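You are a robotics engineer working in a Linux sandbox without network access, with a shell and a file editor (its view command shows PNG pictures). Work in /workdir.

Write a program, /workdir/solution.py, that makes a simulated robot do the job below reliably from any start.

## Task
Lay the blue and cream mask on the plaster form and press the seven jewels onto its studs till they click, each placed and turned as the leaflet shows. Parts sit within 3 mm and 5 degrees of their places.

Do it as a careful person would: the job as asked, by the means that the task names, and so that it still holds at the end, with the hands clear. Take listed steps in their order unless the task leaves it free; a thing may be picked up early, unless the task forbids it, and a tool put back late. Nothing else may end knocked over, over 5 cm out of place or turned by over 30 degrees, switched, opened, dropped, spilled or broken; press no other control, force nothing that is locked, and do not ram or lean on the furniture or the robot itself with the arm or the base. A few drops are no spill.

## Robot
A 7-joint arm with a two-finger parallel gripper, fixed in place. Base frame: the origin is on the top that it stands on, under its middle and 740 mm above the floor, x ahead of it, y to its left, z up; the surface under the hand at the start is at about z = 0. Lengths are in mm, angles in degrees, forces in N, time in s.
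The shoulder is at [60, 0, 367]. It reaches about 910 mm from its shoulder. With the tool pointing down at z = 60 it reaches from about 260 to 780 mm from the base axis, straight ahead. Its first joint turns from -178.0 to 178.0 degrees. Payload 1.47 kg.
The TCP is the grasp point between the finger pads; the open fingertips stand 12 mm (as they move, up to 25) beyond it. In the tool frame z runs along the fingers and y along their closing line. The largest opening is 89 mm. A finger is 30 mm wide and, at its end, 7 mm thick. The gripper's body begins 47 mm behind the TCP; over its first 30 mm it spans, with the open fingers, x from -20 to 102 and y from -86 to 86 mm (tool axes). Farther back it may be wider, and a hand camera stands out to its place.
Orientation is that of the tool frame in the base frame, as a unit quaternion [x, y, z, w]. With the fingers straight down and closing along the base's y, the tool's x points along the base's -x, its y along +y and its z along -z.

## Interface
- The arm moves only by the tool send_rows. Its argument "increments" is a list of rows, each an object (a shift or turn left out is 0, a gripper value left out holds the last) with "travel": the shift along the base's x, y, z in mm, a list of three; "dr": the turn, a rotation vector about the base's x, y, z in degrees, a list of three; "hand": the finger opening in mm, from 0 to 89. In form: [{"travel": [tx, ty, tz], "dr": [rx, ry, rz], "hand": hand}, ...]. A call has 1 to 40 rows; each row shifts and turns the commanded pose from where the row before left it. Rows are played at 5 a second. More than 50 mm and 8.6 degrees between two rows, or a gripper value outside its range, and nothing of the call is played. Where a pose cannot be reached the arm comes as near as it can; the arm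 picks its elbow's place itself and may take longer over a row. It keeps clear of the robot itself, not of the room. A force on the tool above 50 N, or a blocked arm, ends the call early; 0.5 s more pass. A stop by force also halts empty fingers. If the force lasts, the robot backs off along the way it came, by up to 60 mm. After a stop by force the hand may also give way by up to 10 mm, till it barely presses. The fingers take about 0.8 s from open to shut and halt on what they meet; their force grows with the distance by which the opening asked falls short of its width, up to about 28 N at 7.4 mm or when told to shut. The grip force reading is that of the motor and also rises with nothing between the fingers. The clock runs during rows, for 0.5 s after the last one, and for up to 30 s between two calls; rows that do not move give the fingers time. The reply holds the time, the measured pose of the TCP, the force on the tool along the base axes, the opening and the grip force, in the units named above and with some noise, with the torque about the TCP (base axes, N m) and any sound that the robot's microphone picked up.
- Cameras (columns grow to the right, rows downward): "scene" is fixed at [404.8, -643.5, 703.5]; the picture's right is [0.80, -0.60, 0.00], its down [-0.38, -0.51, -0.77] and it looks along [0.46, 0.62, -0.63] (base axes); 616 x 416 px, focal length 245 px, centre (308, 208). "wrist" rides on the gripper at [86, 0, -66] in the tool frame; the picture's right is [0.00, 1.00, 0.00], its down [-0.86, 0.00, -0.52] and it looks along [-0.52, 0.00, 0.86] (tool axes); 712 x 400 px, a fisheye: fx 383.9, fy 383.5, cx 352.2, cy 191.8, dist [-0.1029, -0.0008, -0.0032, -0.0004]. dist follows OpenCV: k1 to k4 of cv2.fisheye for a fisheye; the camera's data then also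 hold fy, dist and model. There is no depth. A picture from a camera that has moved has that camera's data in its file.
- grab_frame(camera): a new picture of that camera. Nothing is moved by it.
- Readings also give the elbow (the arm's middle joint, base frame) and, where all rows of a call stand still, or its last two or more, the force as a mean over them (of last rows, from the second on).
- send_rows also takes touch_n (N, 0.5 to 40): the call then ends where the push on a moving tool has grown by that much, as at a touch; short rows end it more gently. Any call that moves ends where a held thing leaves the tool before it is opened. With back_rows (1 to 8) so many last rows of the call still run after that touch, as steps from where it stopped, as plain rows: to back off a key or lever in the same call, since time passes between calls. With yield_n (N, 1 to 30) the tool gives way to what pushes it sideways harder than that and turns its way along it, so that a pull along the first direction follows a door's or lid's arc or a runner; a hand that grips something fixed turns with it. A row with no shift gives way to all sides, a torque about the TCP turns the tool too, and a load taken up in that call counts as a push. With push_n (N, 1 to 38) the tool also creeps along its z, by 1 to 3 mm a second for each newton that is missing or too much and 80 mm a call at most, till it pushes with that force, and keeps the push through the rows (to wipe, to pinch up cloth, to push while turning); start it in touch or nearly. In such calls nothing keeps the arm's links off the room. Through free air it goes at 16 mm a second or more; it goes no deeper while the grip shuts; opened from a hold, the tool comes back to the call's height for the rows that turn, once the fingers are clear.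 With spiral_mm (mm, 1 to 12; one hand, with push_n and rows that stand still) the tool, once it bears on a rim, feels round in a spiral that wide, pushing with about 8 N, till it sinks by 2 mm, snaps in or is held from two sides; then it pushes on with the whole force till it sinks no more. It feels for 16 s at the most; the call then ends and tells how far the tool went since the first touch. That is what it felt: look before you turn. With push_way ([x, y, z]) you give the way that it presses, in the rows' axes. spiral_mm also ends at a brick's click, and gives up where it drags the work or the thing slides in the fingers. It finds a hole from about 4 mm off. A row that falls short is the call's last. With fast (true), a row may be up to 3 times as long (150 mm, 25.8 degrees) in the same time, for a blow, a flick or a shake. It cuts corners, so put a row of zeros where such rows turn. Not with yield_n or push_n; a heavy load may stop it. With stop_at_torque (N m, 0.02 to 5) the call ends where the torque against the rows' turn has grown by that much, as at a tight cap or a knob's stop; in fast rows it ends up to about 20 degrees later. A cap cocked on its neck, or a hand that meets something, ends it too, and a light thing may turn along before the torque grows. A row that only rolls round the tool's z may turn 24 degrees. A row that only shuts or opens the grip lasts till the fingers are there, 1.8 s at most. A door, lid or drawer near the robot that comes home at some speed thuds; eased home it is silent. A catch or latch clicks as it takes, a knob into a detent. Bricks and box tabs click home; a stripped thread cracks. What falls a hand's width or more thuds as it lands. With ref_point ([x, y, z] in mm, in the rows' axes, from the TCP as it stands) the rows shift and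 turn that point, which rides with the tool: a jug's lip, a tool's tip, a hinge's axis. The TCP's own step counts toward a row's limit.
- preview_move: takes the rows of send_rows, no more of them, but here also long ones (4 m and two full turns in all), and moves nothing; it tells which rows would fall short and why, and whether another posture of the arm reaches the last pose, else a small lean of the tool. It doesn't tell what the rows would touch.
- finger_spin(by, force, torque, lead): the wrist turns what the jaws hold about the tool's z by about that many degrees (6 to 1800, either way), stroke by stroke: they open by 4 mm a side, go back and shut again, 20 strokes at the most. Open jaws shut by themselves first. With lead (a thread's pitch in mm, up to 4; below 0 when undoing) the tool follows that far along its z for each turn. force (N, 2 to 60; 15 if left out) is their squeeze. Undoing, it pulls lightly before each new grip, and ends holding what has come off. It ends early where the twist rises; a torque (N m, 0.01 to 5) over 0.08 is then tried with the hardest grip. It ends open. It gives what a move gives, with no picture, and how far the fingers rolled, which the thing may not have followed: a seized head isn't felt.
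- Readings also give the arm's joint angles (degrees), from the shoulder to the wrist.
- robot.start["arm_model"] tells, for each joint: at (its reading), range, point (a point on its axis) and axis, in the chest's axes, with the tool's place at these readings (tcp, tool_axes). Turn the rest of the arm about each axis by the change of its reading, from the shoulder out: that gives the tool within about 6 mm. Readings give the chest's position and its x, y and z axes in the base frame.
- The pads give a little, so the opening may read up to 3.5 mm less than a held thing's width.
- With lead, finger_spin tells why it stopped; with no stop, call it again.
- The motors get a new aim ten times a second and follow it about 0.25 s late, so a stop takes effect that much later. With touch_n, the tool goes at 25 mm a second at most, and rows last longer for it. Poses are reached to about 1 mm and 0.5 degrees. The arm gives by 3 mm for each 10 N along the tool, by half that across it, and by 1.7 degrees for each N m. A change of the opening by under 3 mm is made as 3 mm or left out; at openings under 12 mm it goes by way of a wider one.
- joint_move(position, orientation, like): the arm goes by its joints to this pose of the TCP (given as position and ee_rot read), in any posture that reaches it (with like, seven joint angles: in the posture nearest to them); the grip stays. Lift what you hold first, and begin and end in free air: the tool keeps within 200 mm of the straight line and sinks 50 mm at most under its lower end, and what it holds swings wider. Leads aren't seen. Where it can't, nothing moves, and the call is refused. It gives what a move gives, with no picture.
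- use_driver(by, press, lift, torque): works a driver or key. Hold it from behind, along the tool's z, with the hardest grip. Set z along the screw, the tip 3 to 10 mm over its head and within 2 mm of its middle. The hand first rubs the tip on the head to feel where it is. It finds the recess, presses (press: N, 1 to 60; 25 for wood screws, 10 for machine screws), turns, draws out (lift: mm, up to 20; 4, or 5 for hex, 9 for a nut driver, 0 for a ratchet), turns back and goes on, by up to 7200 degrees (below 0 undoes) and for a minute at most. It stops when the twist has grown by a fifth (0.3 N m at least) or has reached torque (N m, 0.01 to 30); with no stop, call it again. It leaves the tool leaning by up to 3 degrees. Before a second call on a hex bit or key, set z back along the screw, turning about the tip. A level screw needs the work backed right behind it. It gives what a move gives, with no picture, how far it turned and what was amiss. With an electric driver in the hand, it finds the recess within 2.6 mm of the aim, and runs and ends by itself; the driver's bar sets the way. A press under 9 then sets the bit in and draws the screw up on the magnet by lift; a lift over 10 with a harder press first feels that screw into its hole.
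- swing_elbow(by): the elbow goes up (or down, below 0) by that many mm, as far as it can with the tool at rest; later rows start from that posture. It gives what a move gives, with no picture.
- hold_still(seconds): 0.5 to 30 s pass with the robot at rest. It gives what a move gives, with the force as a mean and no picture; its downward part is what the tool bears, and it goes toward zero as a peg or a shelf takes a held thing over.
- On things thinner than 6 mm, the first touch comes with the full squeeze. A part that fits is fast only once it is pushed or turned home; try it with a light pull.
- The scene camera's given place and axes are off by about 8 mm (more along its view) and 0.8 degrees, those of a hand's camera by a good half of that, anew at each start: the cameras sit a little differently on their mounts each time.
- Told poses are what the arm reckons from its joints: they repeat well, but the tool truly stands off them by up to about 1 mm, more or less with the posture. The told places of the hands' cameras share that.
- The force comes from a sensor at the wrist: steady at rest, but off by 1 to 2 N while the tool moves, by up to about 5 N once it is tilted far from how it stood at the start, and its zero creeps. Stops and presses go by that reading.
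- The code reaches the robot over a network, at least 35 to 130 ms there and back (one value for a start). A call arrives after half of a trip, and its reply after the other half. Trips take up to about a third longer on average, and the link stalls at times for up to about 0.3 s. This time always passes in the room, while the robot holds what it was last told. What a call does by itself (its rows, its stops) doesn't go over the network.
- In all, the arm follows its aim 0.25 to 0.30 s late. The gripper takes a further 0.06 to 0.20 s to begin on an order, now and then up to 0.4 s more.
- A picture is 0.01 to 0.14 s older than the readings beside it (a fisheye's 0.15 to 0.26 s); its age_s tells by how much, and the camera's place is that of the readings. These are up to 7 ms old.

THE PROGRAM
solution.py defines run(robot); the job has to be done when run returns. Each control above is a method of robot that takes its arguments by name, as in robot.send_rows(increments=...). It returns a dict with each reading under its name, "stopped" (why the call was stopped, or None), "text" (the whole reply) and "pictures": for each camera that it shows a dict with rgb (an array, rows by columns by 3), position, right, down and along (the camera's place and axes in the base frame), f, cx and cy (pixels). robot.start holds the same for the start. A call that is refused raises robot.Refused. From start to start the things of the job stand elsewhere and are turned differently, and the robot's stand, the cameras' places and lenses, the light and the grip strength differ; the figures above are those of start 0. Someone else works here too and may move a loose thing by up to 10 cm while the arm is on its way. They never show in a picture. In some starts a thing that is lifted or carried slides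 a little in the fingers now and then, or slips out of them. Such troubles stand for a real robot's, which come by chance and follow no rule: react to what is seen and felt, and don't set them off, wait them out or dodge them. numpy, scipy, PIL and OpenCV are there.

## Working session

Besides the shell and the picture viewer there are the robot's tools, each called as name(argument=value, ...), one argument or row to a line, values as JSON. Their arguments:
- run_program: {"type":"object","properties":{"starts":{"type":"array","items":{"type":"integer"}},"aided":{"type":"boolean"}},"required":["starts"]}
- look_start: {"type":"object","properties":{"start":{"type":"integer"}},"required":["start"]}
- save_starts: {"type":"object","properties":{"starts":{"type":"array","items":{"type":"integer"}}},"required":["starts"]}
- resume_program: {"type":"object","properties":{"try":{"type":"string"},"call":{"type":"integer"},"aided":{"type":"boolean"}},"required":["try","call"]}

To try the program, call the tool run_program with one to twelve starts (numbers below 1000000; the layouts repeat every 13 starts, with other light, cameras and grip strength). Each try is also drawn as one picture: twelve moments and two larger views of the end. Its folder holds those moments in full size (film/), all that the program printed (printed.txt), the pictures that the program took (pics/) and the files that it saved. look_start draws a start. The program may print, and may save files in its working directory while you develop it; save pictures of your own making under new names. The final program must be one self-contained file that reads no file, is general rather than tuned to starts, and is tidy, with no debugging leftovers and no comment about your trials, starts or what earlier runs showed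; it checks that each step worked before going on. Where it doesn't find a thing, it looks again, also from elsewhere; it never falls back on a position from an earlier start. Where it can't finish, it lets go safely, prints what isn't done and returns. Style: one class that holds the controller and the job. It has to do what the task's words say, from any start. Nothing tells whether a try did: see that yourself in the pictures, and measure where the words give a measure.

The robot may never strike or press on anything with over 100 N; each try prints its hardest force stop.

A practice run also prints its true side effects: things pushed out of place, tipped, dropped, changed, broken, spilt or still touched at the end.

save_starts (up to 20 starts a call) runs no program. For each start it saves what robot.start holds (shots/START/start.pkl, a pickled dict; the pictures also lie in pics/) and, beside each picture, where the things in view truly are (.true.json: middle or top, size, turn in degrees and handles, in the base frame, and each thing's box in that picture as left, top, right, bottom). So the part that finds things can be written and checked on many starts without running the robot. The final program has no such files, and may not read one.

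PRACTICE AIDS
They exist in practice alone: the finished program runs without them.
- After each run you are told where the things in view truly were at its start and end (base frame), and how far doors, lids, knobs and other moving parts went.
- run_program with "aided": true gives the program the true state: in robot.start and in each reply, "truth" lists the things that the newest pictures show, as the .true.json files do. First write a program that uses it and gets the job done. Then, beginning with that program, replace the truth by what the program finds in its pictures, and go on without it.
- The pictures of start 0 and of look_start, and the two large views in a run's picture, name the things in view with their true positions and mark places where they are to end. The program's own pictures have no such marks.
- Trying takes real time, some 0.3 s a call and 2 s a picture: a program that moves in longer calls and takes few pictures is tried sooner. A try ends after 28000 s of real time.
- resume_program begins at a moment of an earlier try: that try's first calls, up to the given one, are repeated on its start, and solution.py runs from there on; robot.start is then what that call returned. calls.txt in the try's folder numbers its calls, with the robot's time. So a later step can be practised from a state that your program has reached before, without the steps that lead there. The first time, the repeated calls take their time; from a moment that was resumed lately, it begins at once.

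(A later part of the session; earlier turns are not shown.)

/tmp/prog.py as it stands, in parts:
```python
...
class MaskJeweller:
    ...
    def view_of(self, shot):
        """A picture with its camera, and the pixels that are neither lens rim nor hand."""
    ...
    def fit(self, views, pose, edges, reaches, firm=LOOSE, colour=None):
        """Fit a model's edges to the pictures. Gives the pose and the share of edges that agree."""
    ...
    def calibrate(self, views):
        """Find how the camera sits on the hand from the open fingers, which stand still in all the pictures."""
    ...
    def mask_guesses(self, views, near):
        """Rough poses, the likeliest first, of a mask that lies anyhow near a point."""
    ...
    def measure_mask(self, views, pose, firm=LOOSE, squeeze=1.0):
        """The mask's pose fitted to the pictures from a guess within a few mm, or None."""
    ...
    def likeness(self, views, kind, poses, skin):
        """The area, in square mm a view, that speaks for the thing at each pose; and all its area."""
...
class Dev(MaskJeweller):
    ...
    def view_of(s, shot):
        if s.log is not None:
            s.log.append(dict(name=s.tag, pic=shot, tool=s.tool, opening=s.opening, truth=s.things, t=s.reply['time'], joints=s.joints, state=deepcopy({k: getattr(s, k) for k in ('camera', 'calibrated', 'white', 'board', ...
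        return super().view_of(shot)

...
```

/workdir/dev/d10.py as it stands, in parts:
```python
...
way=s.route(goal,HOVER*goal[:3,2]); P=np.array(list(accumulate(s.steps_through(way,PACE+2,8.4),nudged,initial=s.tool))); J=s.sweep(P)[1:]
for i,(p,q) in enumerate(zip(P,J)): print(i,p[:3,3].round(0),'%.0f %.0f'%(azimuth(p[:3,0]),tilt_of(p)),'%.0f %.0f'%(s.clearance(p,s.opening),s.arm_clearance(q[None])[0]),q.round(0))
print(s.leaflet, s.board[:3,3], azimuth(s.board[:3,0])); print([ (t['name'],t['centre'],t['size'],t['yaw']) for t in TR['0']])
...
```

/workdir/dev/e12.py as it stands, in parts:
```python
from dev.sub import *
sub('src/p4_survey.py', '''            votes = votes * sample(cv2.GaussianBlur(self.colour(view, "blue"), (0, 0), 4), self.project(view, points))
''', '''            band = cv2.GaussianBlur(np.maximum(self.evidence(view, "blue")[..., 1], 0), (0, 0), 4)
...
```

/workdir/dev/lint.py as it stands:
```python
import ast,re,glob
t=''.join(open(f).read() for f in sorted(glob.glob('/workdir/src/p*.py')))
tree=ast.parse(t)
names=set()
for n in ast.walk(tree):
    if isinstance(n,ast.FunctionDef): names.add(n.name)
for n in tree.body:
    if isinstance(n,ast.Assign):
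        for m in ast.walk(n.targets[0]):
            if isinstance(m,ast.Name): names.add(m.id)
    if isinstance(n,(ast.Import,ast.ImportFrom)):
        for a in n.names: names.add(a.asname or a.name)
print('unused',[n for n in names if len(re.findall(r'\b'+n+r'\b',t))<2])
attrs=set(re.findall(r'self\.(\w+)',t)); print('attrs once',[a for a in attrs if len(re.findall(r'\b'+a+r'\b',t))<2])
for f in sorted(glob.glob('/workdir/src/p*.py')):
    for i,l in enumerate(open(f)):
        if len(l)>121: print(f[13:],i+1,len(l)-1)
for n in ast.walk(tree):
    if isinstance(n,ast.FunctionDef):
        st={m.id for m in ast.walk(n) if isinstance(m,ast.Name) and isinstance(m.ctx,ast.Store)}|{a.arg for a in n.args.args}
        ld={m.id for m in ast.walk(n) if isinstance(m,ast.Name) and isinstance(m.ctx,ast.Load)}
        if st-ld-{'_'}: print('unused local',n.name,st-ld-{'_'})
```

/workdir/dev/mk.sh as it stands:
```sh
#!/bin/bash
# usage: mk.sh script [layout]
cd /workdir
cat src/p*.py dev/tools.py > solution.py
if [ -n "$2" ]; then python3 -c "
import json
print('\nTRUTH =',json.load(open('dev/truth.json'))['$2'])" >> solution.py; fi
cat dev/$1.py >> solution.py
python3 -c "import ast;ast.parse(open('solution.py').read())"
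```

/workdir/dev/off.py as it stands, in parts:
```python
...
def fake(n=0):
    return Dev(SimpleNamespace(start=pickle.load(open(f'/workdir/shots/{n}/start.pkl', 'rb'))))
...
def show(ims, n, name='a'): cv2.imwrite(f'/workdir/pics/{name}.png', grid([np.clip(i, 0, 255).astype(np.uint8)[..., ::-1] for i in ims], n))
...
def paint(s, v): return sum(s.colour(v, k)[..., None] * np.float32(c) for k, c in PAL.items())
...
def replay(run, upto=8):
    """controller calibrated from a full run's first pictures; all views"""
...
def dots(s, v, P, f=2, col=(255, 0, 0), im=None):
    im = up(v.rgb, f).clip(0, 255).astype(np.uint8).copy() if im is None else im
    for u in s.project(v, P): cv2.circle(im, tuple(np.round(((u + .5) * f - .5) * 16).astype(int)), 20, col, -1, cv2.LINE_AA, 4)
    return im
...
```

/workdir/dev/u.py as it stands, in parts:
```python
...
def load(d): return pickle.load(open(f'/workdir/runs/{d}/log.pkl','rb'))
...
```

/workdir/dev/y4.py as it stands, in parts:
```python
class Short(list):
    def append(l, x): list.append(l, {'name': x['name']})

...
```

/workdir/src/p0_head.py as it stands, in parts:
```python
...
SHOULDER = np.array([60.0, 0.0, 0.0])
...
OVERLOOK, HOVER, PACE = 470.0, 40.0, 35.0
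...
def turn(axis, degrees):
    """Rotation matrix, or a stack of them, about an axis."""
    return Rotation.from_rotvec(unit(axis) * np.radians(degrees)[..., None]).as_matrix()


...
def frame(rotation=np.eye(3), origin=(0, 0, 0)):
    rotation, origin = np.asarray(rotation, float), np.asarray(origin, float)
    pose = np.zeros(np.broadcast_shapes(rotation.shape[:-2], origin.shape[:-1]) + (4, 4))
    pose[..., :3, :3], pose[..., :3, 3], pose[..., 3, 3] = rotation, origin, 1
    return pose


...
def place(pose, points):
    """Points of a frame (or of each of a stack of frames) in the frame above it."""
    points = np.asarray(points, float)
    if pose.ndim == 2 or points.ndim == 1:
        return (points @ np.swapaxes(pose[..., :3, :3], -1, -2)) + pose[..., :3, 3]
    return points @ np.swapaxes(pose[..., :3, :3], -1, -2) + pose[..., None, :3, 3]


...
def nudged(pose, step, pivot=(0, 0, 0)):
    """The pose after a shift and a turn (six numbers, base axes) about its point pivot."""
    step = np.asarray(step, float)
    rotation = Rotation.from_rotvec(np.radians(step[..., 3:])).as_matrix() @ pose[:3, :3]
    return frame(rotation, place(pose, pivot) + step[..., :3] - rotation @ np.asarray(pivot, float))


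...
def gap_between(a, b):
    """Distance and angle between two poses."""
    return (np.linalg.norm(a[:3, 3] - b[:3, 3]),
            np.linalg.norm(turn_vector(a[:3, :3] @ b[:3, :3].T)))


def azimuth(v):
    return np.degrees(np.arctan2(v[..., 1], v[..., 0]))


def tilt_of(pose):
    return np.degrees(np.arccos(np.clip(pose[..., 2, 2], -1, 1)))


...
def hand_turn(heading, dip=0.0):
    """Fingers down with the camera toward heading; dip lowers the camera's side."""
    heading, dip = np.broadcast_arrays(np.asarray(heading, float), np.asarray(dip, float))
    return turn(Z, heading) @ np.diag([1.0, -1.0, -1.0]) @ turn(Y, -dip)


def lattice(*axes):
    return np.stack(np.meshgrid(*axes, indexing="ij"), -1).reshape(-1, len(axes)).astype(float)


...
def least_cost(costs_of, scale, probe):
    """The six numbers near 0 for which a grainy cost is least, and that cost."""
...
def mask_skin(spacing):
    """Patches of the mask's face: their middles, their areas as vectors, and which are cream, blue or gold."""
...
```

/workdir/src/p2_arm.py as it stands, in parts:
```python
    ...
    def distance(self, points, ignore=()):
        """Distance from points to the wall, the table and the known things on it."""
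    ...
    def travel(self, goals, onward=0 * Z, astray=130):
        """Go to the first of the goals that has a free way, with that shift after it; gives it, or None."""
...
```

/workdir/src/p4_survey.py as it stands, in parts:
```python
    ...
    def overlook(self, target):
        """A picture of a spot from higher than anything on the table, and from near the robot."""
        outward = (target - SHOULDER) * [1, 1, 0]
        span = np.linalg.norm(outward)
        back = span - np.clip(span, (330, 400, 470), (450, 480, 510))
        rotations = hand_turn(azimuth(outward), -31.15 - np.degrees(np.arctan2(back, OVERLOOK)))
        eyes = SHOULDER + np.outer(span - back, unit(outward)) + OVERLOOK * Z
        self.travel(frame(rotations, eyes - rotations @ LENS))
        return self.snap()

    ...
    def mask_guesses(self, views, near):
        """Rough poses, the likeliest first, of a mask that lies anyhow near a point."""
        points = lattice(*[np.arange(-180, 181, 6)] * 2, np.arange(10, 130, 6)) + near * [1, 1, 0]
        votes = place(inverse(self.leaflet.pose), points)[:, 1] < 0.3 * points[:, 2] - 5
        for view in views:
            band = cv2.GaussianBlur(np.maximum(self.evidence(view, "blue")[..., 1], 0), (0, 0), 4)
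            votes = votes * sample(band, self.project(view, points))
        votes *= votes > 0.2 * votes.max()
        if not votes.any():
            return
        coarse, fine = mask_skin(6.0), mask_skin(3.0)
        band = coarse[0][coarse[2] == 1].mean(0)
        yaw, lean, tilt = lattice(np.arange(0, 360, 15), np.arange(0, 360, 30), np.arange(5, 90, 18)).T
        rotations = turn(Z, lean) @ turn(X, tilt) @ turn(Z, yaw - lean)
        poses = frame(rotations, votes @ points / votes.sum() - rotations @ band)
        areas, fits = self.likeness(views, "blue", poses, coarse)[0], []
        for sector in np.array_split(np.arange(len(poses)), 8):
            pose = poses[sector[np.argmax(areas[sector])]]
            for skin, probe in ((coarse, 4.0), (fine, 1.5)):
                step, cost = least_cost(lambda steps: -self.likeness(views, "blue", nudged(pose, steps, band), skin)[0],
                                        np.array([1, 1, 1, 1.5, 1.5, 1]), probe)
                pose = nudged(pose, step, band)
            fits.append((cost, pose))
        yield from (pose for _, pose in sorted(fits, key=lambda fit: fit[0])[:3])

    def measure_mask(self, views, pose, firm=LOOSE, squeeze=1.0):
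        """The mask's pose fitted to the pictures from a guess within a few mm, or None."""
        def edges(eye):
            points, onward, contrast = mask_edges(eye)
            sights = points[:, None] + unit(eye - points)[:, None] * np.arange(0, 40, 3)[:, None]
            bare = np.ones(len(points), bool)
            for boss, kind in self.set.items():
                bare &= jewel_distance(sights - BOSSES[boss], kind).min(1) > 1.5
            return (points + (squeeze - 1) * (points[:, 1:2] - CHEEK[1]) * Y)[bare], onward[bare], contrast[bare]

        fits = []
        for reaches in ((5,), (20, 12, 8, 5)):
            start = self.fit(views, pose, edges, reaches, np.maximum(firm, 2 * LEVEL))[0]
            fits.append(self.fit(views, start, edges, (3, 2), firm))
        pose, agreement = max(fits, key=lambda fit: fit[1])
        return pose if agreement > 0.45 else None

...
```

```bash
cd /workdir && sed -n 32,62p runs/045_start106/trace.txt | cut -c1-200 | uniq -c; cat > /tmp/q.py <<'E'
from dev.off import *
s,get,L=replay('045_start106')
for i in (36,37,40,43,52,62,75,81,83):
    l=L[i]; m=l['state']['mask']; print(i,l['name'],l['tool'][:3,3],None if m is None else m[:3,3].round(0),[(t['centre'],t['yaw'],t['tilt']) for t in l['truth'] if 'mask' in t['name']])
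show([get(i).rgb for i in (36,37,39,40,41,42)],2)
E
dev/py /tmp/q.py
```

```text
      1 [135|39] measure_mask NONE 0.11
      1 [137|39] straighten 
      1 [145|41] straighten 
      1 [148|42] look_round (0, 3)
      1 [156|44] straighten 
      1 [159|45] measure_mask NONE 0.10
      1 [159|45] measure_mask NONE 0.14
      1 [159|45] measure_mask NONE 0.11
      1 [159|45] measure_mask NONE 0.09
      1 [176|50] straighten 
      1 [185|53] look_round (1, 8)
      1 [194|56] measure_mask NONE 0.11
      1 [194|56] measure_mask NONE 0.08
      1 [194|56] measure_mask NONE 0.12
      1 [194|56] measure_mask NONE 0.10
      1 [196|56] straighten 
      1 [214|61] straighten 
      1 [229|66] look_round (2, 10)
      1 [238|69] measure_mask NONE 0.08
      1 [238|69] measure_mask NONE 0.16
      1 [238|69] measure_mask NONE 0.17
      1 [238|69] measure_mask NONE 0.09
      1 [240|69] straighten 
      1 [273|80] look_round (3, 11)
      1 [282|83] measure_mask NONE 0.10
      1 [282|83] find_mask [404.7 211.1  32. ] yaw -113.6 tilt 25.5{blue a [399 217  52] y-113 t26} 0.88
      1 [282|83] follow_form rel seat [ -8.9 -39.2   7.9] [25.9 -2.2 34.9]
      1 [285|84] measure_mask moved [-0.7 -0.   0. ] [ 0.  -0.1  0. ] 0.82
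      1 [292|84] take True want 77.5 got 75.9
      1 [296|85] measure_mask moved [ 0.8 -0.1 -1. ] [-0.9 -0.  -0.3] 0.78
      1 [304|85] carry_mask height 6 form agreement 0.65
36 find_mask [393.6 170.3 147. ] [414. 204.  23.] [([399.0, 217.0, 52.0], -113.0, 26)]
37 find_mask [426.2 183.3 151.3] [414. 204.  23.] [([399.0, 217.0, 52.0], -113.0, 26)]
40 look_round [335.2 260.4 369.3] None [([399.0, 217.0, 52.0], -113.0, 26)]
43 look_round [451.3 184.  138. ] [430. 197.   9.] [([399.0, 217.0, 52.0], -113.0, 26)]
52 look_round [720.2 352.2 229.7] None [([399.0, 217.0, 52.0], -113.0, 26)]
62 look_round [206.8 438.  229.7] None [([399.0, 217.0, 52.0], -113.0, 26)]
75 look_round [111.  474.  229.5] None [([399.0, 217.0, 52.0], -113.0, 26)]
81 look_round [421.2 222.5 137.4] [433. 200.   9.] [([399.0, 217.0, 52.0], -113.0, 26)]
83 carry_mask [404.  297.6  82.6] [405. 211.  32.] [([399.0, 217.0, 52.0], -113.0, 26)]
```

View /workdir/pics/a.png

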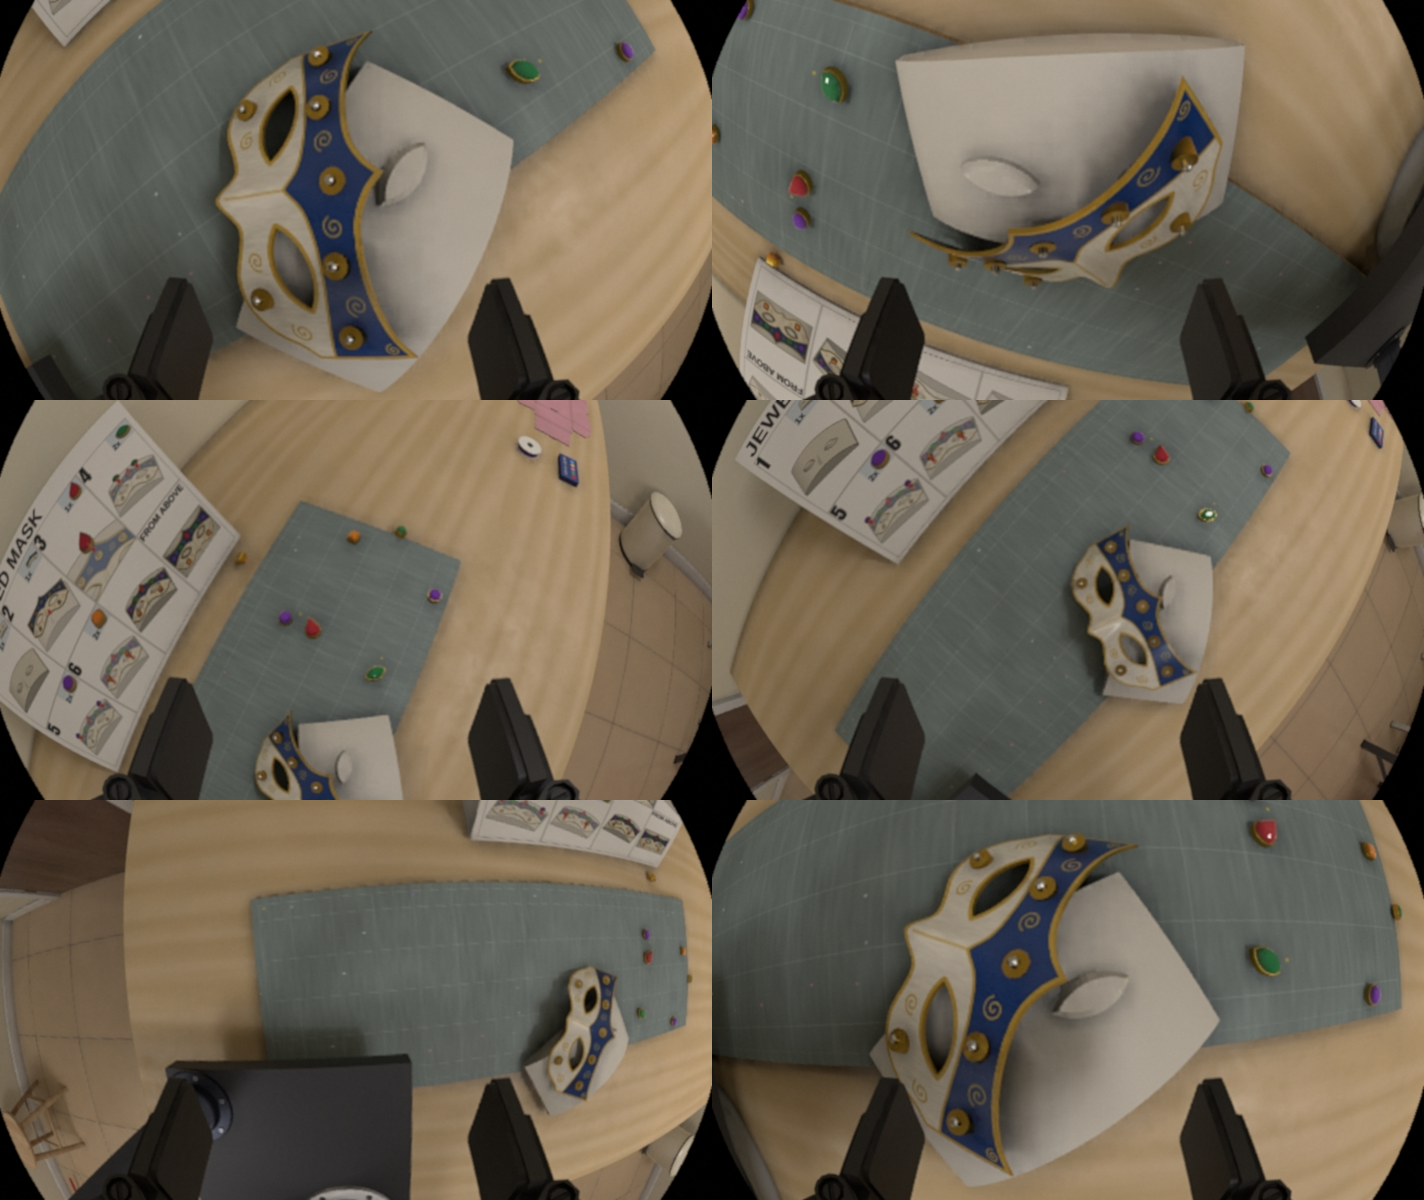

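```bash
cd /workdir && cat > /tmp/q.py <<'E'
from dev.off import *
s,get,L=replay('045_start106'); true=L[83]['state']['mask']
print(tilt_of(true), azimuth(true[:3,2]))
ims=[]
for idx in ((36,37,38),(42,43,44),(53,54,55),(66,67,68)):
    V=[get(i) for i in idx]; near=s.mask[:3,3]
    coarse=mask_skin(6.0); fine=mask_skin(3.0)
    print('true likeness',s.likeness(V,'blue',true[None],coarse),s.likeness(V,'blue',true[None],fine))
    for g in s.mask_guesses(V,near):
        print('  ',g[:3,3].round(0),'%.0f %.0f'%(azimuth(g[:3,0]),tilt_of(g)),np.round(gap_between(g,true),1),s.likeness(V,'blue',g[None],fine)[0],s.measure_mask(V,g) is not None)
    if not ims: ims=[paint(s,v) for v in V]+[dots(s,V[0],place(next(s.mask_guesses(V,near)),fine[0]),1)]
show(ims,2)
E
dev/py /tmp/q.py
```

```text
25.460399372388803 135.11734507011272
true likeness (array([3013.38]), array([8918.01])) (array([2456.11]), array([7535.2]))
   [427. 199.  30.] 67 20 [ 25.5 177.4] [1733.27] False
   [401. 171.  32.] -102 37 [40.4 25.4] [648.86] False
   [418. 178.  35.] 69 7 [ 35.5 178.9] [604.75] False
true likeness (array([2540.54]), array([7281.7])) (array([1955.43]), array([6206.63]))
   [436. 196.  30.] 65 34 [ 35.  176.2] [1630.67] False
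   [412. 190.  32.] -107 45 [22.3 25.9] [556.72] False
   [405. 180.  37.] -107 40 [31.  21.4] [536.03] False
true likeness (array([2557.48]), array([7370.84])) (array([2008.77]), array([6284.32]))
   [423. 177.  39.] 69 13 [ 39.2 179.7] [586.62] False
   [406. 183.  32.] -106 40 [28.5 25.2] [544.33] False
   [404. 177.  35.] -105 40 [34.6 21.4] [459.37] False
true likeness (array([2456.93]), array([7253.75])) (array([1896.52]), array([6178.22]))
   [404. 175.  31.] -104 40 [36.1 23.9] [618.83] False
   [408. 179.  36.] -106 45 [32.3 26.5] [596.32] False
   [432. 163.  43.] 68 44 [ 56.6 175.8] [569.79] False
```

View /workdir/pics/a.png

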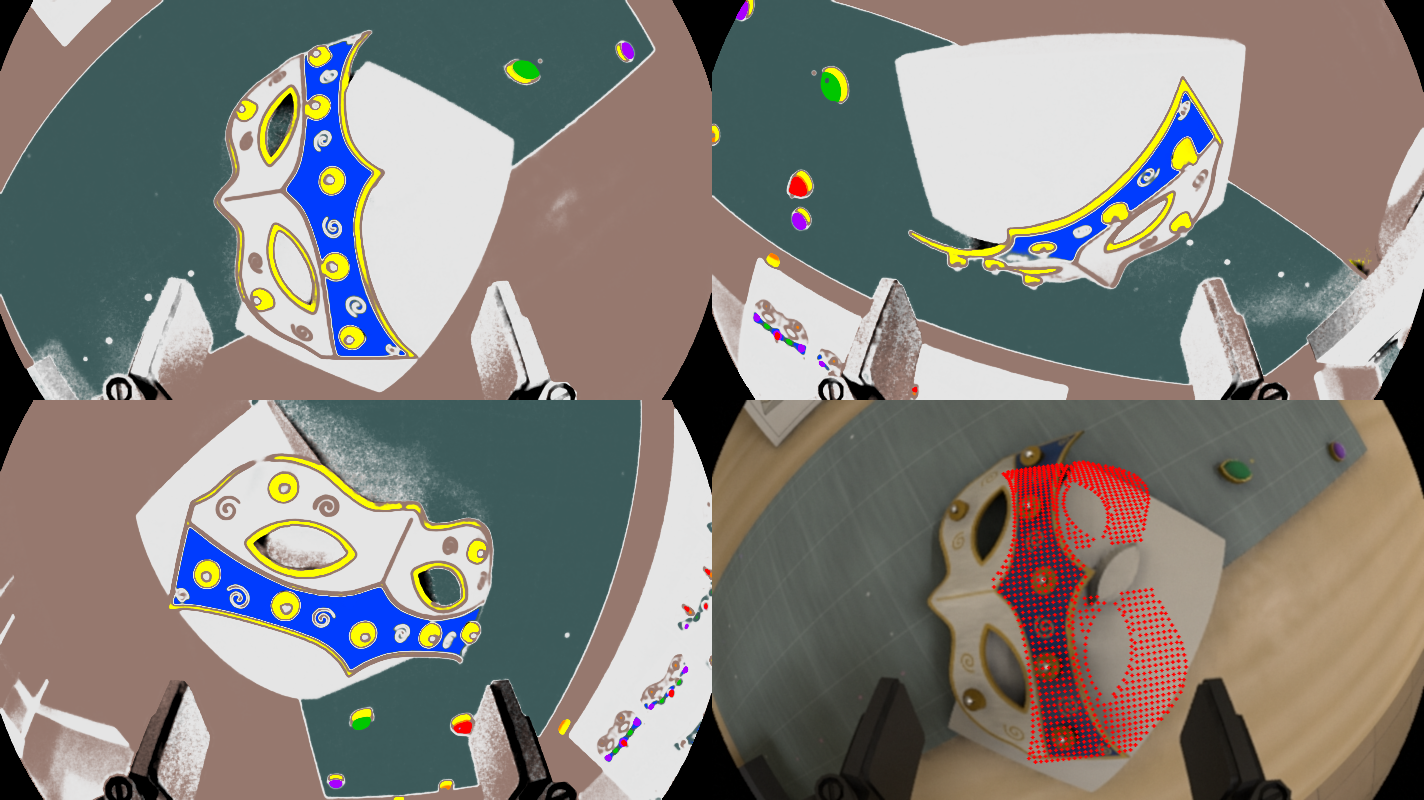

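```bash
cd /workdir && ls dev/cache | head -50; cat > dev/d12.py <<'E'
from dev.off import *
import os
cases=[]
for r in sorted(glob.glob('runs/0[234]*/log.pkl')):
    run=r.split('/')[1]
    try: L=load(run)
    except Exception: continue
    if not L or 'state' not in L[0]: continue
    i=0; n=0; last=None
    while i+2<len(L):
        def mt(l):
            m=[t for t in (l['truth'] or []) if 'mask' in t['name']]; return m[0] if m else None
        T=[mt(l) for l in L[i:i+3]]; st=[l['state']['mask'] for l in L[i:i+3]]
        if all(t is not None and t['tilt']>9 for t in T) and all(m is not None and np.allclose(m,st[0]) for m in st) and all(l['opening']>88 and 100<l['tool'][2,3]<215 for l in L[i:i+3]):
            cases.append((run,L[i:i+3],L[:4] if not L[0]['state']['calibrated'] else None)); n+=1; i+=3
        else: i+=1
    if n: print(run,n,[c[1][0]['truth'] and [t['tilt'] for t in c[1][0]['truth'] if 'mask' in t['name']][0] for c in cases[-n:]])
pickle.dump(cases,open('dev/cache/tilted.pkl','wb'))
E
dev/py dev/d12.py
```

```text
015_start2.pkl
015_start24.pkl
015_start8.pkl
016_start1.pkl
016_start12.pkl
016_start13.pkl
016_start16.pkl
016_start17.pkl
016_start18.pkl
016_start22.pkl
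016_start23.pkl
016_start6.pkl
016_start7.pkl
first.pkl
jewels.pkl
marks.pkl
pairs.pkl
z.pkl
030_start2 4 [21, 21, 21, 21]
032_start2 5 [175, 175, 175, 175, 175]
033_start2 1 [32]
034_start2 1 [30]
045_start101 1 [32]
045_start106 5 [26, 26, 26, 26, 26]
```

```bash
cd /workdir && cat > /tmp/e.py <<'E'
from dev.sub import *
cut('src/p4_survey.py','        areas, fits = self.likeness(views, "blue", poses, coarse)[0], []','    def measure_mask(','''        fits, chance = [], np.random.default_rng(0)
        for tries in np.array_split(poses, 12):
            for spread in (16, 16, 12, 9, 6, 4, 3):
                pose = tries[np.argmax(self.likeness(views, "blue", tries, coarse)[0])]
                tries = nudged(pose, np.vstack([np.zeros(6), chance.normal(0, spread, (150, 6))]), band)
            step, cost = least_cost(lambda steps: -self.likeness(views, "blue", nudged(pose, steps, band), fine)[0],
                                    np.array([1, 1, 1, 1.5, 1.5, 1]), 1.5)
            fits.append((cost, nudged(pose, step, band)))
        yield from (pose for _, pose in sorted(fits, key=lambda fit: fit[0])[:3])

''')
E
dev/py /tmp/e.py; cat > dev/d13.py <<'E'
from dev.off import *
import time
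N=fake(0).camera
for run,LL,first4 in pickle.load(open('dev/cache/tilted.pkl','rb')):
    if run.startswith('032'): continue
    s=fake(0); s.log=None; st=LL[0]['state']
    for k,x in st.items(): setattr(s,k,x)
    s.camera=N@st['mount']; V=[]
    if first4:
        for l in first4: s.tool,s.opening=l['tool'],l['opening']; V.append(s.view_of(l['pic']))
        s.calibrate(V); V=[]
    for l in LL: s.tool,s.opening=l['tool'],l['opening']; V.append(s.view_of(l['pic']))
    t=time.time(); G=list(s.mask_guesses(V,s.mask[:3,3])); t=time.time()-t; fine=mask_skin(3.0)
    print(run,'%.1fs'%t,[(round(azimuth(g[:3,0])),round(tilt_of(g)),int(s.likeness(V,'blue',g[None],fine)[0][0]),s.measure_mask(V,g) is not None) for g in G],flush=True)
E
dev/py dev/d13.py
```

```text
030_start2 3.4s [(-123, 22, 2478, True), (-123, 22, 2447, True), (-123, 22, 2412, True)]
030_start2 3.5s [(-123, 20, 2445, True), (-123, 20, 2329, True), (-123, 22, 2327, True)]
030_start2 3.9s [(-122, 20, 2304, True), (-123, 20, 2291, True), (-123, 21, 2274, True)]
030_start2 3.4s [(-123, 20, 2299, True), (-123, 21, 2308, True), (-122, 21, 2185, True)]
033_start2 3.6s [(170, 34, 1560, True), (170, 35, 1488, True), (170, 33, 1368, True)]
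034_start2 3.2s [(-104, 29, 2336, True), (-104, 28, 2385, True), (-104, 30, 2367, True)]
045_start101 3.4s [(11, 30, 3584, True), (11, 30, 3582, True), (11, 25, 3179, True)]
045_start106 3.1s [(-114, 26, 2728, True), (-114, 25, 2680, True), (-113, 26, 2704, True)]
045_start106 3.3s [(-113, 25, 2211, True), (-113, 25, 2265, True), (-113, 25, 2226, True)]
045_start106 3.1s [(-113, 25, 2286, True), (-113, 24, 2258, True), (-113, 25, 2258, True)]
045_start106 3.5s [(-113, 25, 2132, True), (-113, 25, 1888, True), (68, 21, 1684, False)]
045_start106 3.6s [(-113, 25, 3451, True), (-114, 24, 3398, True), (-113, 25, 3450, True)]
```

```bash
cd /workdir && python3 dev/lint.py; dev/mk.sh full; wc -l solution.py
```

```text
unused ['__init__']
attrs once []
unused local board_edges {'eye'}
unused local finger_edges {'eye'}
2057 solution.py
```

run_program(
  starts=[113,114,115,116],
  aided=true,
)

```text
start 113: the program ran to its end; ended at 888 s after 539 calls; force stops 0; side effects: none; picture: runs/047_start113/film.png
truly, at the start (base frame, mm): plaster face form middle [610.0, 261.0, 37.0], turned 143.0 degrees; blue and cream mask middle [765.0, 386.0, 32.0], turned -129.0 degrees; red teardrop jewel middle [425.0, 194.0, 16.0], turned 160.0 degrees; green pointed jewel middle [441.0, -98.0, 16.0], turned 62.0 degrees; green pointed jewel middle [400.0, 129.0, 16.0], turned -160.0 degrees; purple round jewel middle [332.0, 58.0, 16.0], turned -38.0 degrees; purple round jewel middle [584.0, 41.0, 16.0], turned 151.0 degrees; orange square jewel middle [428.0, -55.0, 16.0], turned -14.0 degrees; orange square jewel middle [313.0, -71.0, 16.0], turned -40.0 degrees
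truly, at the end (base frame, mm): plaster face form middle [610.0, 261.0, 37.0], turned 143.0 degrees; blue and cream mask middle [609.0, 259.0, 46.0], turned 143.0 degrees; red teardrop jewel middle [593.0, 238.0, 67.0], turned 142.0 degrees; green pointed jewel middle [567.0, 268.0, 65.0], turned -38.0 degrees; green pointed jewel middle [629.0, 221.0, 64.0], turned 144.0 degrees; purple round jewel middle [661.0, 200.0, 51.0], turned -91.0 degrees; purple round jewel middle [539.0, 294.0, 52.0], turned 113.0 degrees; orange square jewel middle [671.0, 252.0, 61.0], turned 52.0 degrees; orange square jewel middle [586.0, 317.0, 61.0], turned 53.0 degrees; jewel project board middle [606.0, 197.0, 5.0], turned -135.0 degrees; jewel leaflet middle [726.0, -42.0, 133.0], turned -137.0 degrees
Done: the mask is on the form with all seven jewels.

start 114: the program ran to its end; ended at 1262 s after 762 calls; force stops 0; side effects: none; picture: runs/047_start114/film.png
truly, at the start (base frame, mm): plaster face form middle [260.0, 259.0, 37.0], turned 0.0 degrees; blue and cream mask middle [14.0, 276.0, 32.0], turned 6.0 degrees; red teardrop jewel middle [657.0, 280.0, 16.0], turned -75.0 degrees; green pointed jewel middle [223.0, 139.0, 7.0], turned -27.0 degrees; green pointed jewel middle [582.0, 344.0, 16.0], turned -142.0 degrees; purple round jewel middle [392.0, 156.0, 11.0], turned -78.0 degrees; purple round jewel middle [420.0, 411.0, 16.0], turned 167.0 degrees; orange square jewel middle [514.0, 157.0, 11.0], turned -122.0 degrees; orange square jewel middle [406.0, 195.0, 16.0], turned -26.0 degrees; jewel project board middle [260.0, 295.0, 5.0], turned 0.0 degrees; jewel leaflet middle [224.0, 572.0, 133.0], turned 2.0 degrees
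truly, at the end (base frame, mm): plaster face form middle [260.0, 258.0, 37.0], turned 0.0 degrees; blue and cream mask middle [260.0, 261.0, 46.0], turned 0.0 degrees; red teardrop jewel middle [260.0, 287.0, 67.0], turned 1.0 degrees; green pointed jewel middle [221.0, 278.0, 64.0], turned 179.0 degrees; green pointed jewel middle [299.0, 279.0, 64.0], turned -179.0 degrees; purple round jewel middle [183.0, 275.0, 51.0], turned -152.0 degrees; purple round jewel middle [337.0, 276.0, 51.0], turned 120.0 degrees; orange square jewel middle [206.0, 228.0, 61.0], turned -89.0 degrees; orange square jewel middle [314.0, 229.0, 61.0], turned 0.0 degrees; jewel project board middle [260.0, 295.0, 5.0], turned 0.0 degrees; jewel leaflet middle [224.0, 572.0, 133.0], turned 2.0 degrees
Done: the mask is on the form with all seven jewels.

start 115: the program ran to its end; ended at 1491 s after 901 calls; force stops 0; side effects: none; picture: runs/047_start115/film.png
truly, at the start (base frame, mm): plaster face form middle [370.0, 264.0, 37.0], turned 0.0 degrees; blue and cream mask middle [119.0, 356.0, 32.0], turned -14.0 degrees; red teardrop jewel middle [646.0, 410.0, 16.0], turned 11.0 degrees; green pointed jewel middle [753.0, 225.0, 16.0], turned -102.0 degrees; green pointed jewel middle [404.0, 174.0, 16.0], turned 137.0 degrees; purple round jewel middle [346.0, 161.0, 11.0], turned 26.0 degrees; purple round jewel middle [450.0, 412.0, 16.0], turned 76.0 degrees; orange square jewel middle [634.0, 171.0, 16.0], turned -129.0 degrees; orange square jewel middle [601.0, 402.0, 16.0], turned 23.0 degrees; jewel project board middle [371.0, 300.0, 5.0], turned 0.0 degrees
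truly, at the end (base frame, mm): plaster face form middle [371.0, 264.0, 37.0], turned 0.0 degrees; blue and cream mask middle [371.0, 266.0, 46.0], turned -1.0 degrees; red teardrop jewel middle [371.0, 292.0, 67.0], turned 1.0 degrees; green pointed jewel middle [332.0, 284.0, 64.0], turned 178.0 degrees; green pointed jewel middle [410.0, 283.0, 64.0], turned 1.0 degrees; purple round jewel middle [294.0, 282.0, 51.0], turned 98.0 degrees; purple round jewel middle [448.0, 280.0, 51.0], turned 40.0 degrees; orange square jewel middle [316.0, 234.0, 61.0], turned -91.0 degrees; orange square jewel middle [424.0, 233.0, 61.0], turned 89.0 degrees; jewel project board middle [371.0, 300.0, 5.0], turned 0.0 degrees; jewel leaflet middle [401.0, 562.0, 133.0], turned -4.0 degrees
Done: the mask is on the form with all seven jewels.

start 116: the program ran to its end; ended at 1012 s after 642 calls; force stops 0; side effects: none; picture: runs/047_start116/film.png
truly, at the start (base frame, mm): plaster face form middle [342.0, 133.0, 35.0], turned -70.0 degrees; blue and cream mask middle [93.0, 257.0, 32.0], turned 7.0 degrees; red teardrop jewel middle [743.0, 286.0, 14.0], turned 64.0 degrees; green pointed jewel middle [182.0, 175.0, 16.0], turned 175.0 degrees; green pointed jewel middle [682.0, 346.0, 16.0], turned -73.0 degrees; purple round jewel middle [638.0, 166.0, 16.0], turned 56.0 degrees; purple round jewel middle [318.0, 327.0, 16.0], turned -171.0 degrees; orange square jewel middle [448.0, 186.0, 16.0], turned 109.0 degrees; orange square jewel middle [512.0, 197.0, 16.0], turned 106.0 degrees
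truly, at the end (base frame, mm): plaster face form middle [342.0, 133.0, 35.0], turned -70.0 degrees; blue and cream mask middle [344.0, 133.0, 45.0], turned -70.0 degrees; red teardrop jewel middle [368.0, 140.0, 67.0], turned -70.0 degrees; green pointed jewel middle [374.0, 101.0, 61.0], turned -71.0 degrees; green pointed jewel middle [347.0, 174.0, 66.0], turned -70.0 degrees; purple round jewel middle [332.0, 210.0, 56.0], turned 152.0 degrees; purple round jewel middle [384.0, 65.0, 45.0], turned -105.0 degrees; orange square jewel middle [295.0, 172.0, 63.0], turned 110.0 degrees; orange square jewel middle [332.0, 70.0, 55.0], turned 109.0 degrees; jewel project board middle [339.0, 280.0, 5.0], turned 1.0 degrees
Done: the mask is on the form with all seven jewels.
```

```bash
cd /workdir && dev/tr.sh 047 && echo && dev/tr.sh 045 | grep -o "s-\?[0-9]\.[0-9]" | tr -d s | sort -n | awk '{a[NR]=$1} END{print "045 seat quantiles", a[1],a[int(NR*.1)],a[int(NR*.5)],a[int(NR*.9)],a[NR]}'; dev/tr.sh 047 | grep -o "s-\?[0-9]\.[0-9]" | tr -d s | sort -n | tr '\n' ' '
```

```text
== runs/047_start113
carry | s-0.8 m-0.7/-1 C19 | s-1.0 m0.3/-1 C38 | s-0.8 m1.2/1 C28 | s-0.8 m-0.0/0 C28 | s0.9C m0.0/0 | s-0.3 m0.4/0 C19 | s-0.4 m0.2/0 C28
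  END {-1 t0 z61} {-1 t0 z58} {1 t0 z58} {0 t0 z45} {0 t0 z45} {0 t0 z54} {-1 t0 z54} least share 0.59
== runs/047_start114

  [8|3] travel FAILED [-22.7 270.7 372.3] yaw 107.0 tilt 153.2 None
 
  [113|33] play stopped: stopped in row 12: touch
 tow carry | s-0.6 m0.4/1 C19 slide3.2 put0 | s-1.7 m0.7/0 C19 [346]slip put74 slide1.6 put0 | s-0.7 m2.5/2 m-0.5/-1 C19 | s-1.0 m0.0/0 C28 
  [551|99] travel FAILED [-24.5 273.3 370.9] yaw 107.2 tilt 151.4 None
 search | s-0.8 m0.0/0 C28 | s-0.1 m-0.1/0 C19 put1 | s0.2C m-0.1/1
  END {1 t0 z60} {1 t0 z58} {-1 t0 z58} {0 t0 z45} {0 t0 z45} {0 t0 z54} {1 t0 z54} least share 0.60
== runs/047_start115
carry [141]slip put1 | s-0.7 m1.2/1 C28 | s-0.8 m1.6/1 C28 put0 | s-1.1 m5.0/4 m-1.3/-2 C19 slide2.0 put0 | s-0.8 m0.0/0 C19 put1 slide1.9 put0 slide1.3 put0 slide1.3 put0 | s-0.7 m-0.0/0 C19 | s-0.7 m0.1/-1 C28 | s-1.4 m-0.2/-1 C28
  END {2 t0 z60} {2 t0 z58} {-1 t0 z58} {0 t0 z45} {0 t0 z45} {0 t0 z54} {0 t0 z54} least share 0.58
== runs/047_start116
carry put7 | s-0.8 m0.4/0 C28 
  [237|53] play stopped: stopped in row 13: the arm was blocked (arm near the robot's body); the commanded pose is now the measured 
 
  [237|53] travel FAILED [191.1 173.7  76.9] yaw -6.3 tilt 172.0 stopped in row 13: the arm was blocked (arm near the robot's body);
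 
  [237|53] take_jewel FAILED (0.58, [0.1, 0.8])
 put0 | s-0.8 m0.3/0 C19 | s-1.0 m-0.2/0 C19 | s-0.9 m-0.0/0 C28 | s3.8 m0.0/0 C28 | s-0.9 m-0.3/0 C28 | s-0.3 m-0.0/0 C28
  END {0 t4 z59} {-1 t4 z53} {0 t4 z58} {0 t4 z37} {0 t4 z48} {-1 t4 z47} {0 t4 z55} least share 0.53

045 seat quantiles -6.4 -3.3 -1.7 -0.4 6.2
-1.7 -1.4 -1.1 -1.0 -1.0 -1.0 -0.9 -0.9 -0.8 -0.8 -0.8 -0.8 -0.8 -0.8 -0.8 -0.8 -0.7 -0.7 -0.7 -0.7 -0.6 -0.4 -0.3 -0.3 -0.1 0.2 0.9 3.8 
```

```bash
cd /workdir && grep -h "press" runs/047_start11[35]/trace.txt | cut -c1-190
```

```text
[152] press seat False t:-6.7 t:-0.7 10:-0.5 3:-0.8 -> [-0.9 -0.1 -0.8] [-0.1  0.2  0.1]
[174] press top True t:-7.3 t:-0.2 10:-0.1 19:1.1! 10:1.0 3:0.8 -> [-1.  -0.3  0.8] [-0.3 -0.3 -0.2]
[213] press seat False t:-7.1 t:-1.1 10:-0.9 3:-1.0 -> [-0.5  0.3 -1. ] [ 0.1 -0.   0.1]
[239] press top True t:-7.0 t:-0.8 10:-0.6 19:-0.4 28:-0.1 38:0.8! 28:0.8 19:0.7 10:0.5 3:0.4 -> [-0.7  2.1  0.4] [0.2 0.  0.2]
[276] press seat False t:-6.3 t:-1.1 10:-0.9 3:-0.8 -> [-0.5  0.4 -0.8] [-0.  -0.1 -0.2]
[301] press top True t:-6.7 t:-0.9 10:-0.8 19:-0.3 28:0.7! 19:0.7 10:0.5 3:0.5 -> [-0.8 -0.6  0.5] [-1.  -0.  -0.1]
[338] press seat False t:-7.6 t:-1.0 10:-0.7 3:-0.8 -> [-0.8  0.7 -0.8] [ 0.1  0.  -0.1]
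[362] press top True t:-6.9 t:-1.1 10:-1.0 19:-0.7 28:0.8! 19:0.7 10:0.5 3:0.4 -> [-1.3  1.   0.4] [-0.1 -0.1 -0.2]
[399] press seat True t:-6.3 t:-2.6 10:1.0! 3:0.9 -> [-1.1  0.2  0.9] [ 0.4  0.4 -0.3]
[441] press seat False t:-7.8 t:-0.5 10:-0.3 3:-0.3 -> [-0.6 -0.6 -0.3] [-0.2  0.2 -0. ]
[464] press top True t:-7.6 t:-0.4 10:-0.2 19:1.0! 10:0.9 3:0.7 -> [-2.4 -1.   0.7] [-0.1  0.3  0.1]
[501] press seat False t:-7.0 t:-0.3 10:-0.1 3:-0.4 -> [-0.   0.5 -0.4] [-0.1  0.1  0. ]
[526] press top True t:-6.6 t:-0.3 10:-0.1 19:0.2 28:1.2! 19:1.2 10:1.1 3:0.8 -> [ 0.  -0.   0.8] [-0.2 -0.4 -0.1]
[219] press seat False t:-6.8 t:-2.0 10:-0.6 3:-0.7 -> [ 0.1  0.8 -0.7] [-0.   0.1 -0.1]
[245] press top True t:-7.4 t:-0.6 10:-0.3 19:0.0 28:0.9! 19:0.9 10:0.8 3:0.7 -> [0.6 0.4 0.7] [-0.9 -0.1 -0. ]
[282] press seat False t:-7.3 t:-1.0 10:-0.8 3:-0.8 -> [-0.5  0.4 -0.8] [ 0.3  0.  -0.1]
[307] press top True t:-6.1 t:-0.4 10:-0.1 19:0.2 28:1.2! 19:1.1 10:1.0 3:0.8 -> [-0.8 -0.2  0.8] [-1.2 -0.5 -0.4]
[374] press seat False t:-7.3 t:-1.3 10:-1.1 3:-1.1 -> [-0.3  0.4 -1.1] [ 0.1 -0.   0.1]
[415] press top True t:-6.8 t:-0.8 10:-0.4 19:0.5! 10:0.5 3:0.3 -> [-0.7  1.2  0.3] [ 0.3 -0.2  0.4]
[503] press seat False t:-7.6 t:-1.1 10:-0.8 3:-0.8 -> [-1.1  0.3 -0.8] [-0.3  0.1 -0. ]
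[526] press top True t:-6.8 t:-0.5 10:0.0 19:1.2! 10:1.0 3:1.0 -> [-0.3  0.6  1. ] [ 0.1 -0.3  0.3]
[742] press seat False t:-7.6 t:-0.7 10:-0.7 3:-0.7 -> [-1.4  0.2 -0.7] [-0.1  0.4  0.1]
[764] press top True t:-6.6 t:-0.5 10:-0.1 19:1.3! 10:1.1 3:0.9 -> [-1.   1.2  0.9] [-0.2  0.1  0.3]
[801] press seat False t:-6.7 t:-0.7 10:-0.4 3:-0.7 -> [-0.1 -0.3 -0.7] [-0.3 -0.3  0.3]
[825] press top True t:-6.5 t:-0.3 10:0.1 19:0.3 28:1.5! 19:1.5 10:1.4 3:1.2 -> [0.1 0.3 1.2] [ 0.2  0.2 -0.3]
[862] press seat False t:-7.2 t:-1.6 10:-1.3 3:-1.4 -> [-0.5 -0.3 -1.4] [-0.  -0.1  0.3]
[888] press top True t:-5.6 t:-1.0 10:-0.7 19:-0.5 28:0.6! 19:0.6 10:0.5 3:0.5 -> [ 0.2 -0.5  0.5] [ 0.2  0.1 -0.1]
```

```bash
cd /workdir && dev/tr.sh 03 04 2>/dev/null | grep -o " C[0-9]\+" | sort | uniq -c; grep -H "press top False" runs/0[34]*/trace.txt | cut -c1-200; sed -n '/^\[55[0-9]/,/^\[57[0-9]/p' runs/047_start114/trace.txt | cut -c1-170 | head; grep -B6 -A6 "look_round" runs/047_start114/trace.txt | cut -c1-170
```

```text
      5  C10
     68  C19
    105  C28
     11  C38
runs/043_start9/trace.txt:[514] press top False t:-12.6 10:-12.2 19:-11.8 28:-10.8 38:-9.1 28:-8.9 19:-8.7 10:-8.5 3:-8.5 -> [ 6.  -0.9 -8.5] [ -3.8 -12.8   1.1]
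[551|99] straighten 
[551|99] travel FAILED [-24.5 273.3 370.9] yaw 107.2 tilt 151.4 None
[559|102] look_round (0, 3)
[568|105] identify purple [320.1  97.2  -0.1] yaw 4.7 tilt 1.5 share 0.74 views 3{purple [320  97   7] y-134 t0}
[580|106] take True want 19.0 got 18.9
[586|108] measure_mask moved [ 0.8 -0.1  0. ] [0. 0. 0.] 0.88
[586|108] slide 0.0 [ 2.8 -0.3 20.7] y-153 t0 > [ 2.7 -0.9 21. ] y-153 t1
[593] press seat False t:-6.8 t:-0.8 10:-0.5 3:-0.8 -> [-0.6  0.4 -0.8] [0.3 0.1 0. ]
[601|109] measure_mask moved [0.5 0.2 0. ] [ 0.   0.1 -0. ] 0.94
[601|109] check_fit misfit 4: 0.5/0.0 {0 t0 z46}
[537] press top True t:-7.2 t:-1.1 10:-0.7 19:-0.4 28:0.8! 19:0.7 10:0.5 3:0.2 -> [-0.5 -0.9  0.2] [-0.6 -0.2 -0. ]
[549|99] find_mask [260.4 260.4  24.2] yaw -0.1 tilt 0.4{blue a [260 261  46] y0 t0} 0.91
[549|99] follow_form rel seat [-0.7  0.3 -0.8] [-0.3 -0.4  0.1]
[549|99] inspect {1 t0 z60} {1 t0 z58} {-1 t0 z58} {0 t0 z45} least share 0.57
[551|99] straighten 
[551|99] travel FAILED [-24.5 273.3 370.9] yaw 107.2 tilt 151.4 None
[559|102] look_round (0, 3)
[568|105] identify purple [320.1  97.2  -0.1] yaw 4.7 tilt 1.5 share 0.74 views 3{purple [320  97   7] y-134 t0}
[580|106] take True want 19.0 got 18.9
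[586|108] measure_mask moved [ 0.8 -0.1  0. ] [0. 0. 0.] 0.88
[586|108] slide 0.0 [ 2.8 -0.3 20.7] y-153 t0 > [ 2.7 -0.9 21. ] y-153 t1
[593] press seat False t:-6.8 t:-0.8 10:-0.5 3:-0.8 -> [-0.6  0.4 -0.8] [0.3 0.1 0. ]
[601|109] measure_mask moved [0.5 0.2 0. ] [ 0.   0.1 -0. ] 0.94
```

```bash
cd /workdir && cat > /tmp/e.py <<'E'
from dev.sub import *
cut('src/p4_survey.py','''        back = span - np.clip(span, (330''','''        self.travel(frame(rotations, eyes''','''        bearing, reach = lattice(azimuth(outward) + np.array([0, -20, 20]),
                                 np.clip(span, (330, 400, 470), (450, 480, 510))).T
        rotations = hand_turn(bearing, -31.15 - np.degrees(np.arctan2(span - reach, OVERLOOK)))
        eyes = SHOULDER + reach[:, None] * (turn(Z, bearing) @ X) + OVERLOOK * Z
''')
E
dev/py /tmp/e.py; sed -n 1,16p src/p4_survey.py; dev/mk.sh full
```

```text
    # ------------------------------------------------------------------ finding the big things

    def overlook(self, target):
        """A picture of a spot from higher than anything on the table, and from near the robot."""
        outward = (target - SHOULDER) * [1, 1, 0]
        span = np.linalg.norm(outward)
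        bearing, reach = lattice(azimuth(outward) + np.array([0, -20, 20]),
                                 np.clip(span, (330, 400, 470), (450, 480, 510))).T
        rotations = hand_turn(bearing, -31.15 - np.degrees(np.arctan2(span - reach, OVERLOOK)))
        eyes = SHOULDER + reach[:, None] * (turn(Z, bearing) @ X) + OVERLOOK * Z
        self.travel(frame(rotations, eyes - rotations @ LENS))
        return self.snap()

    def place_board(self, views):
        """Fit the board, the least red of all large surfaces; false if none is in the pictures."""
```

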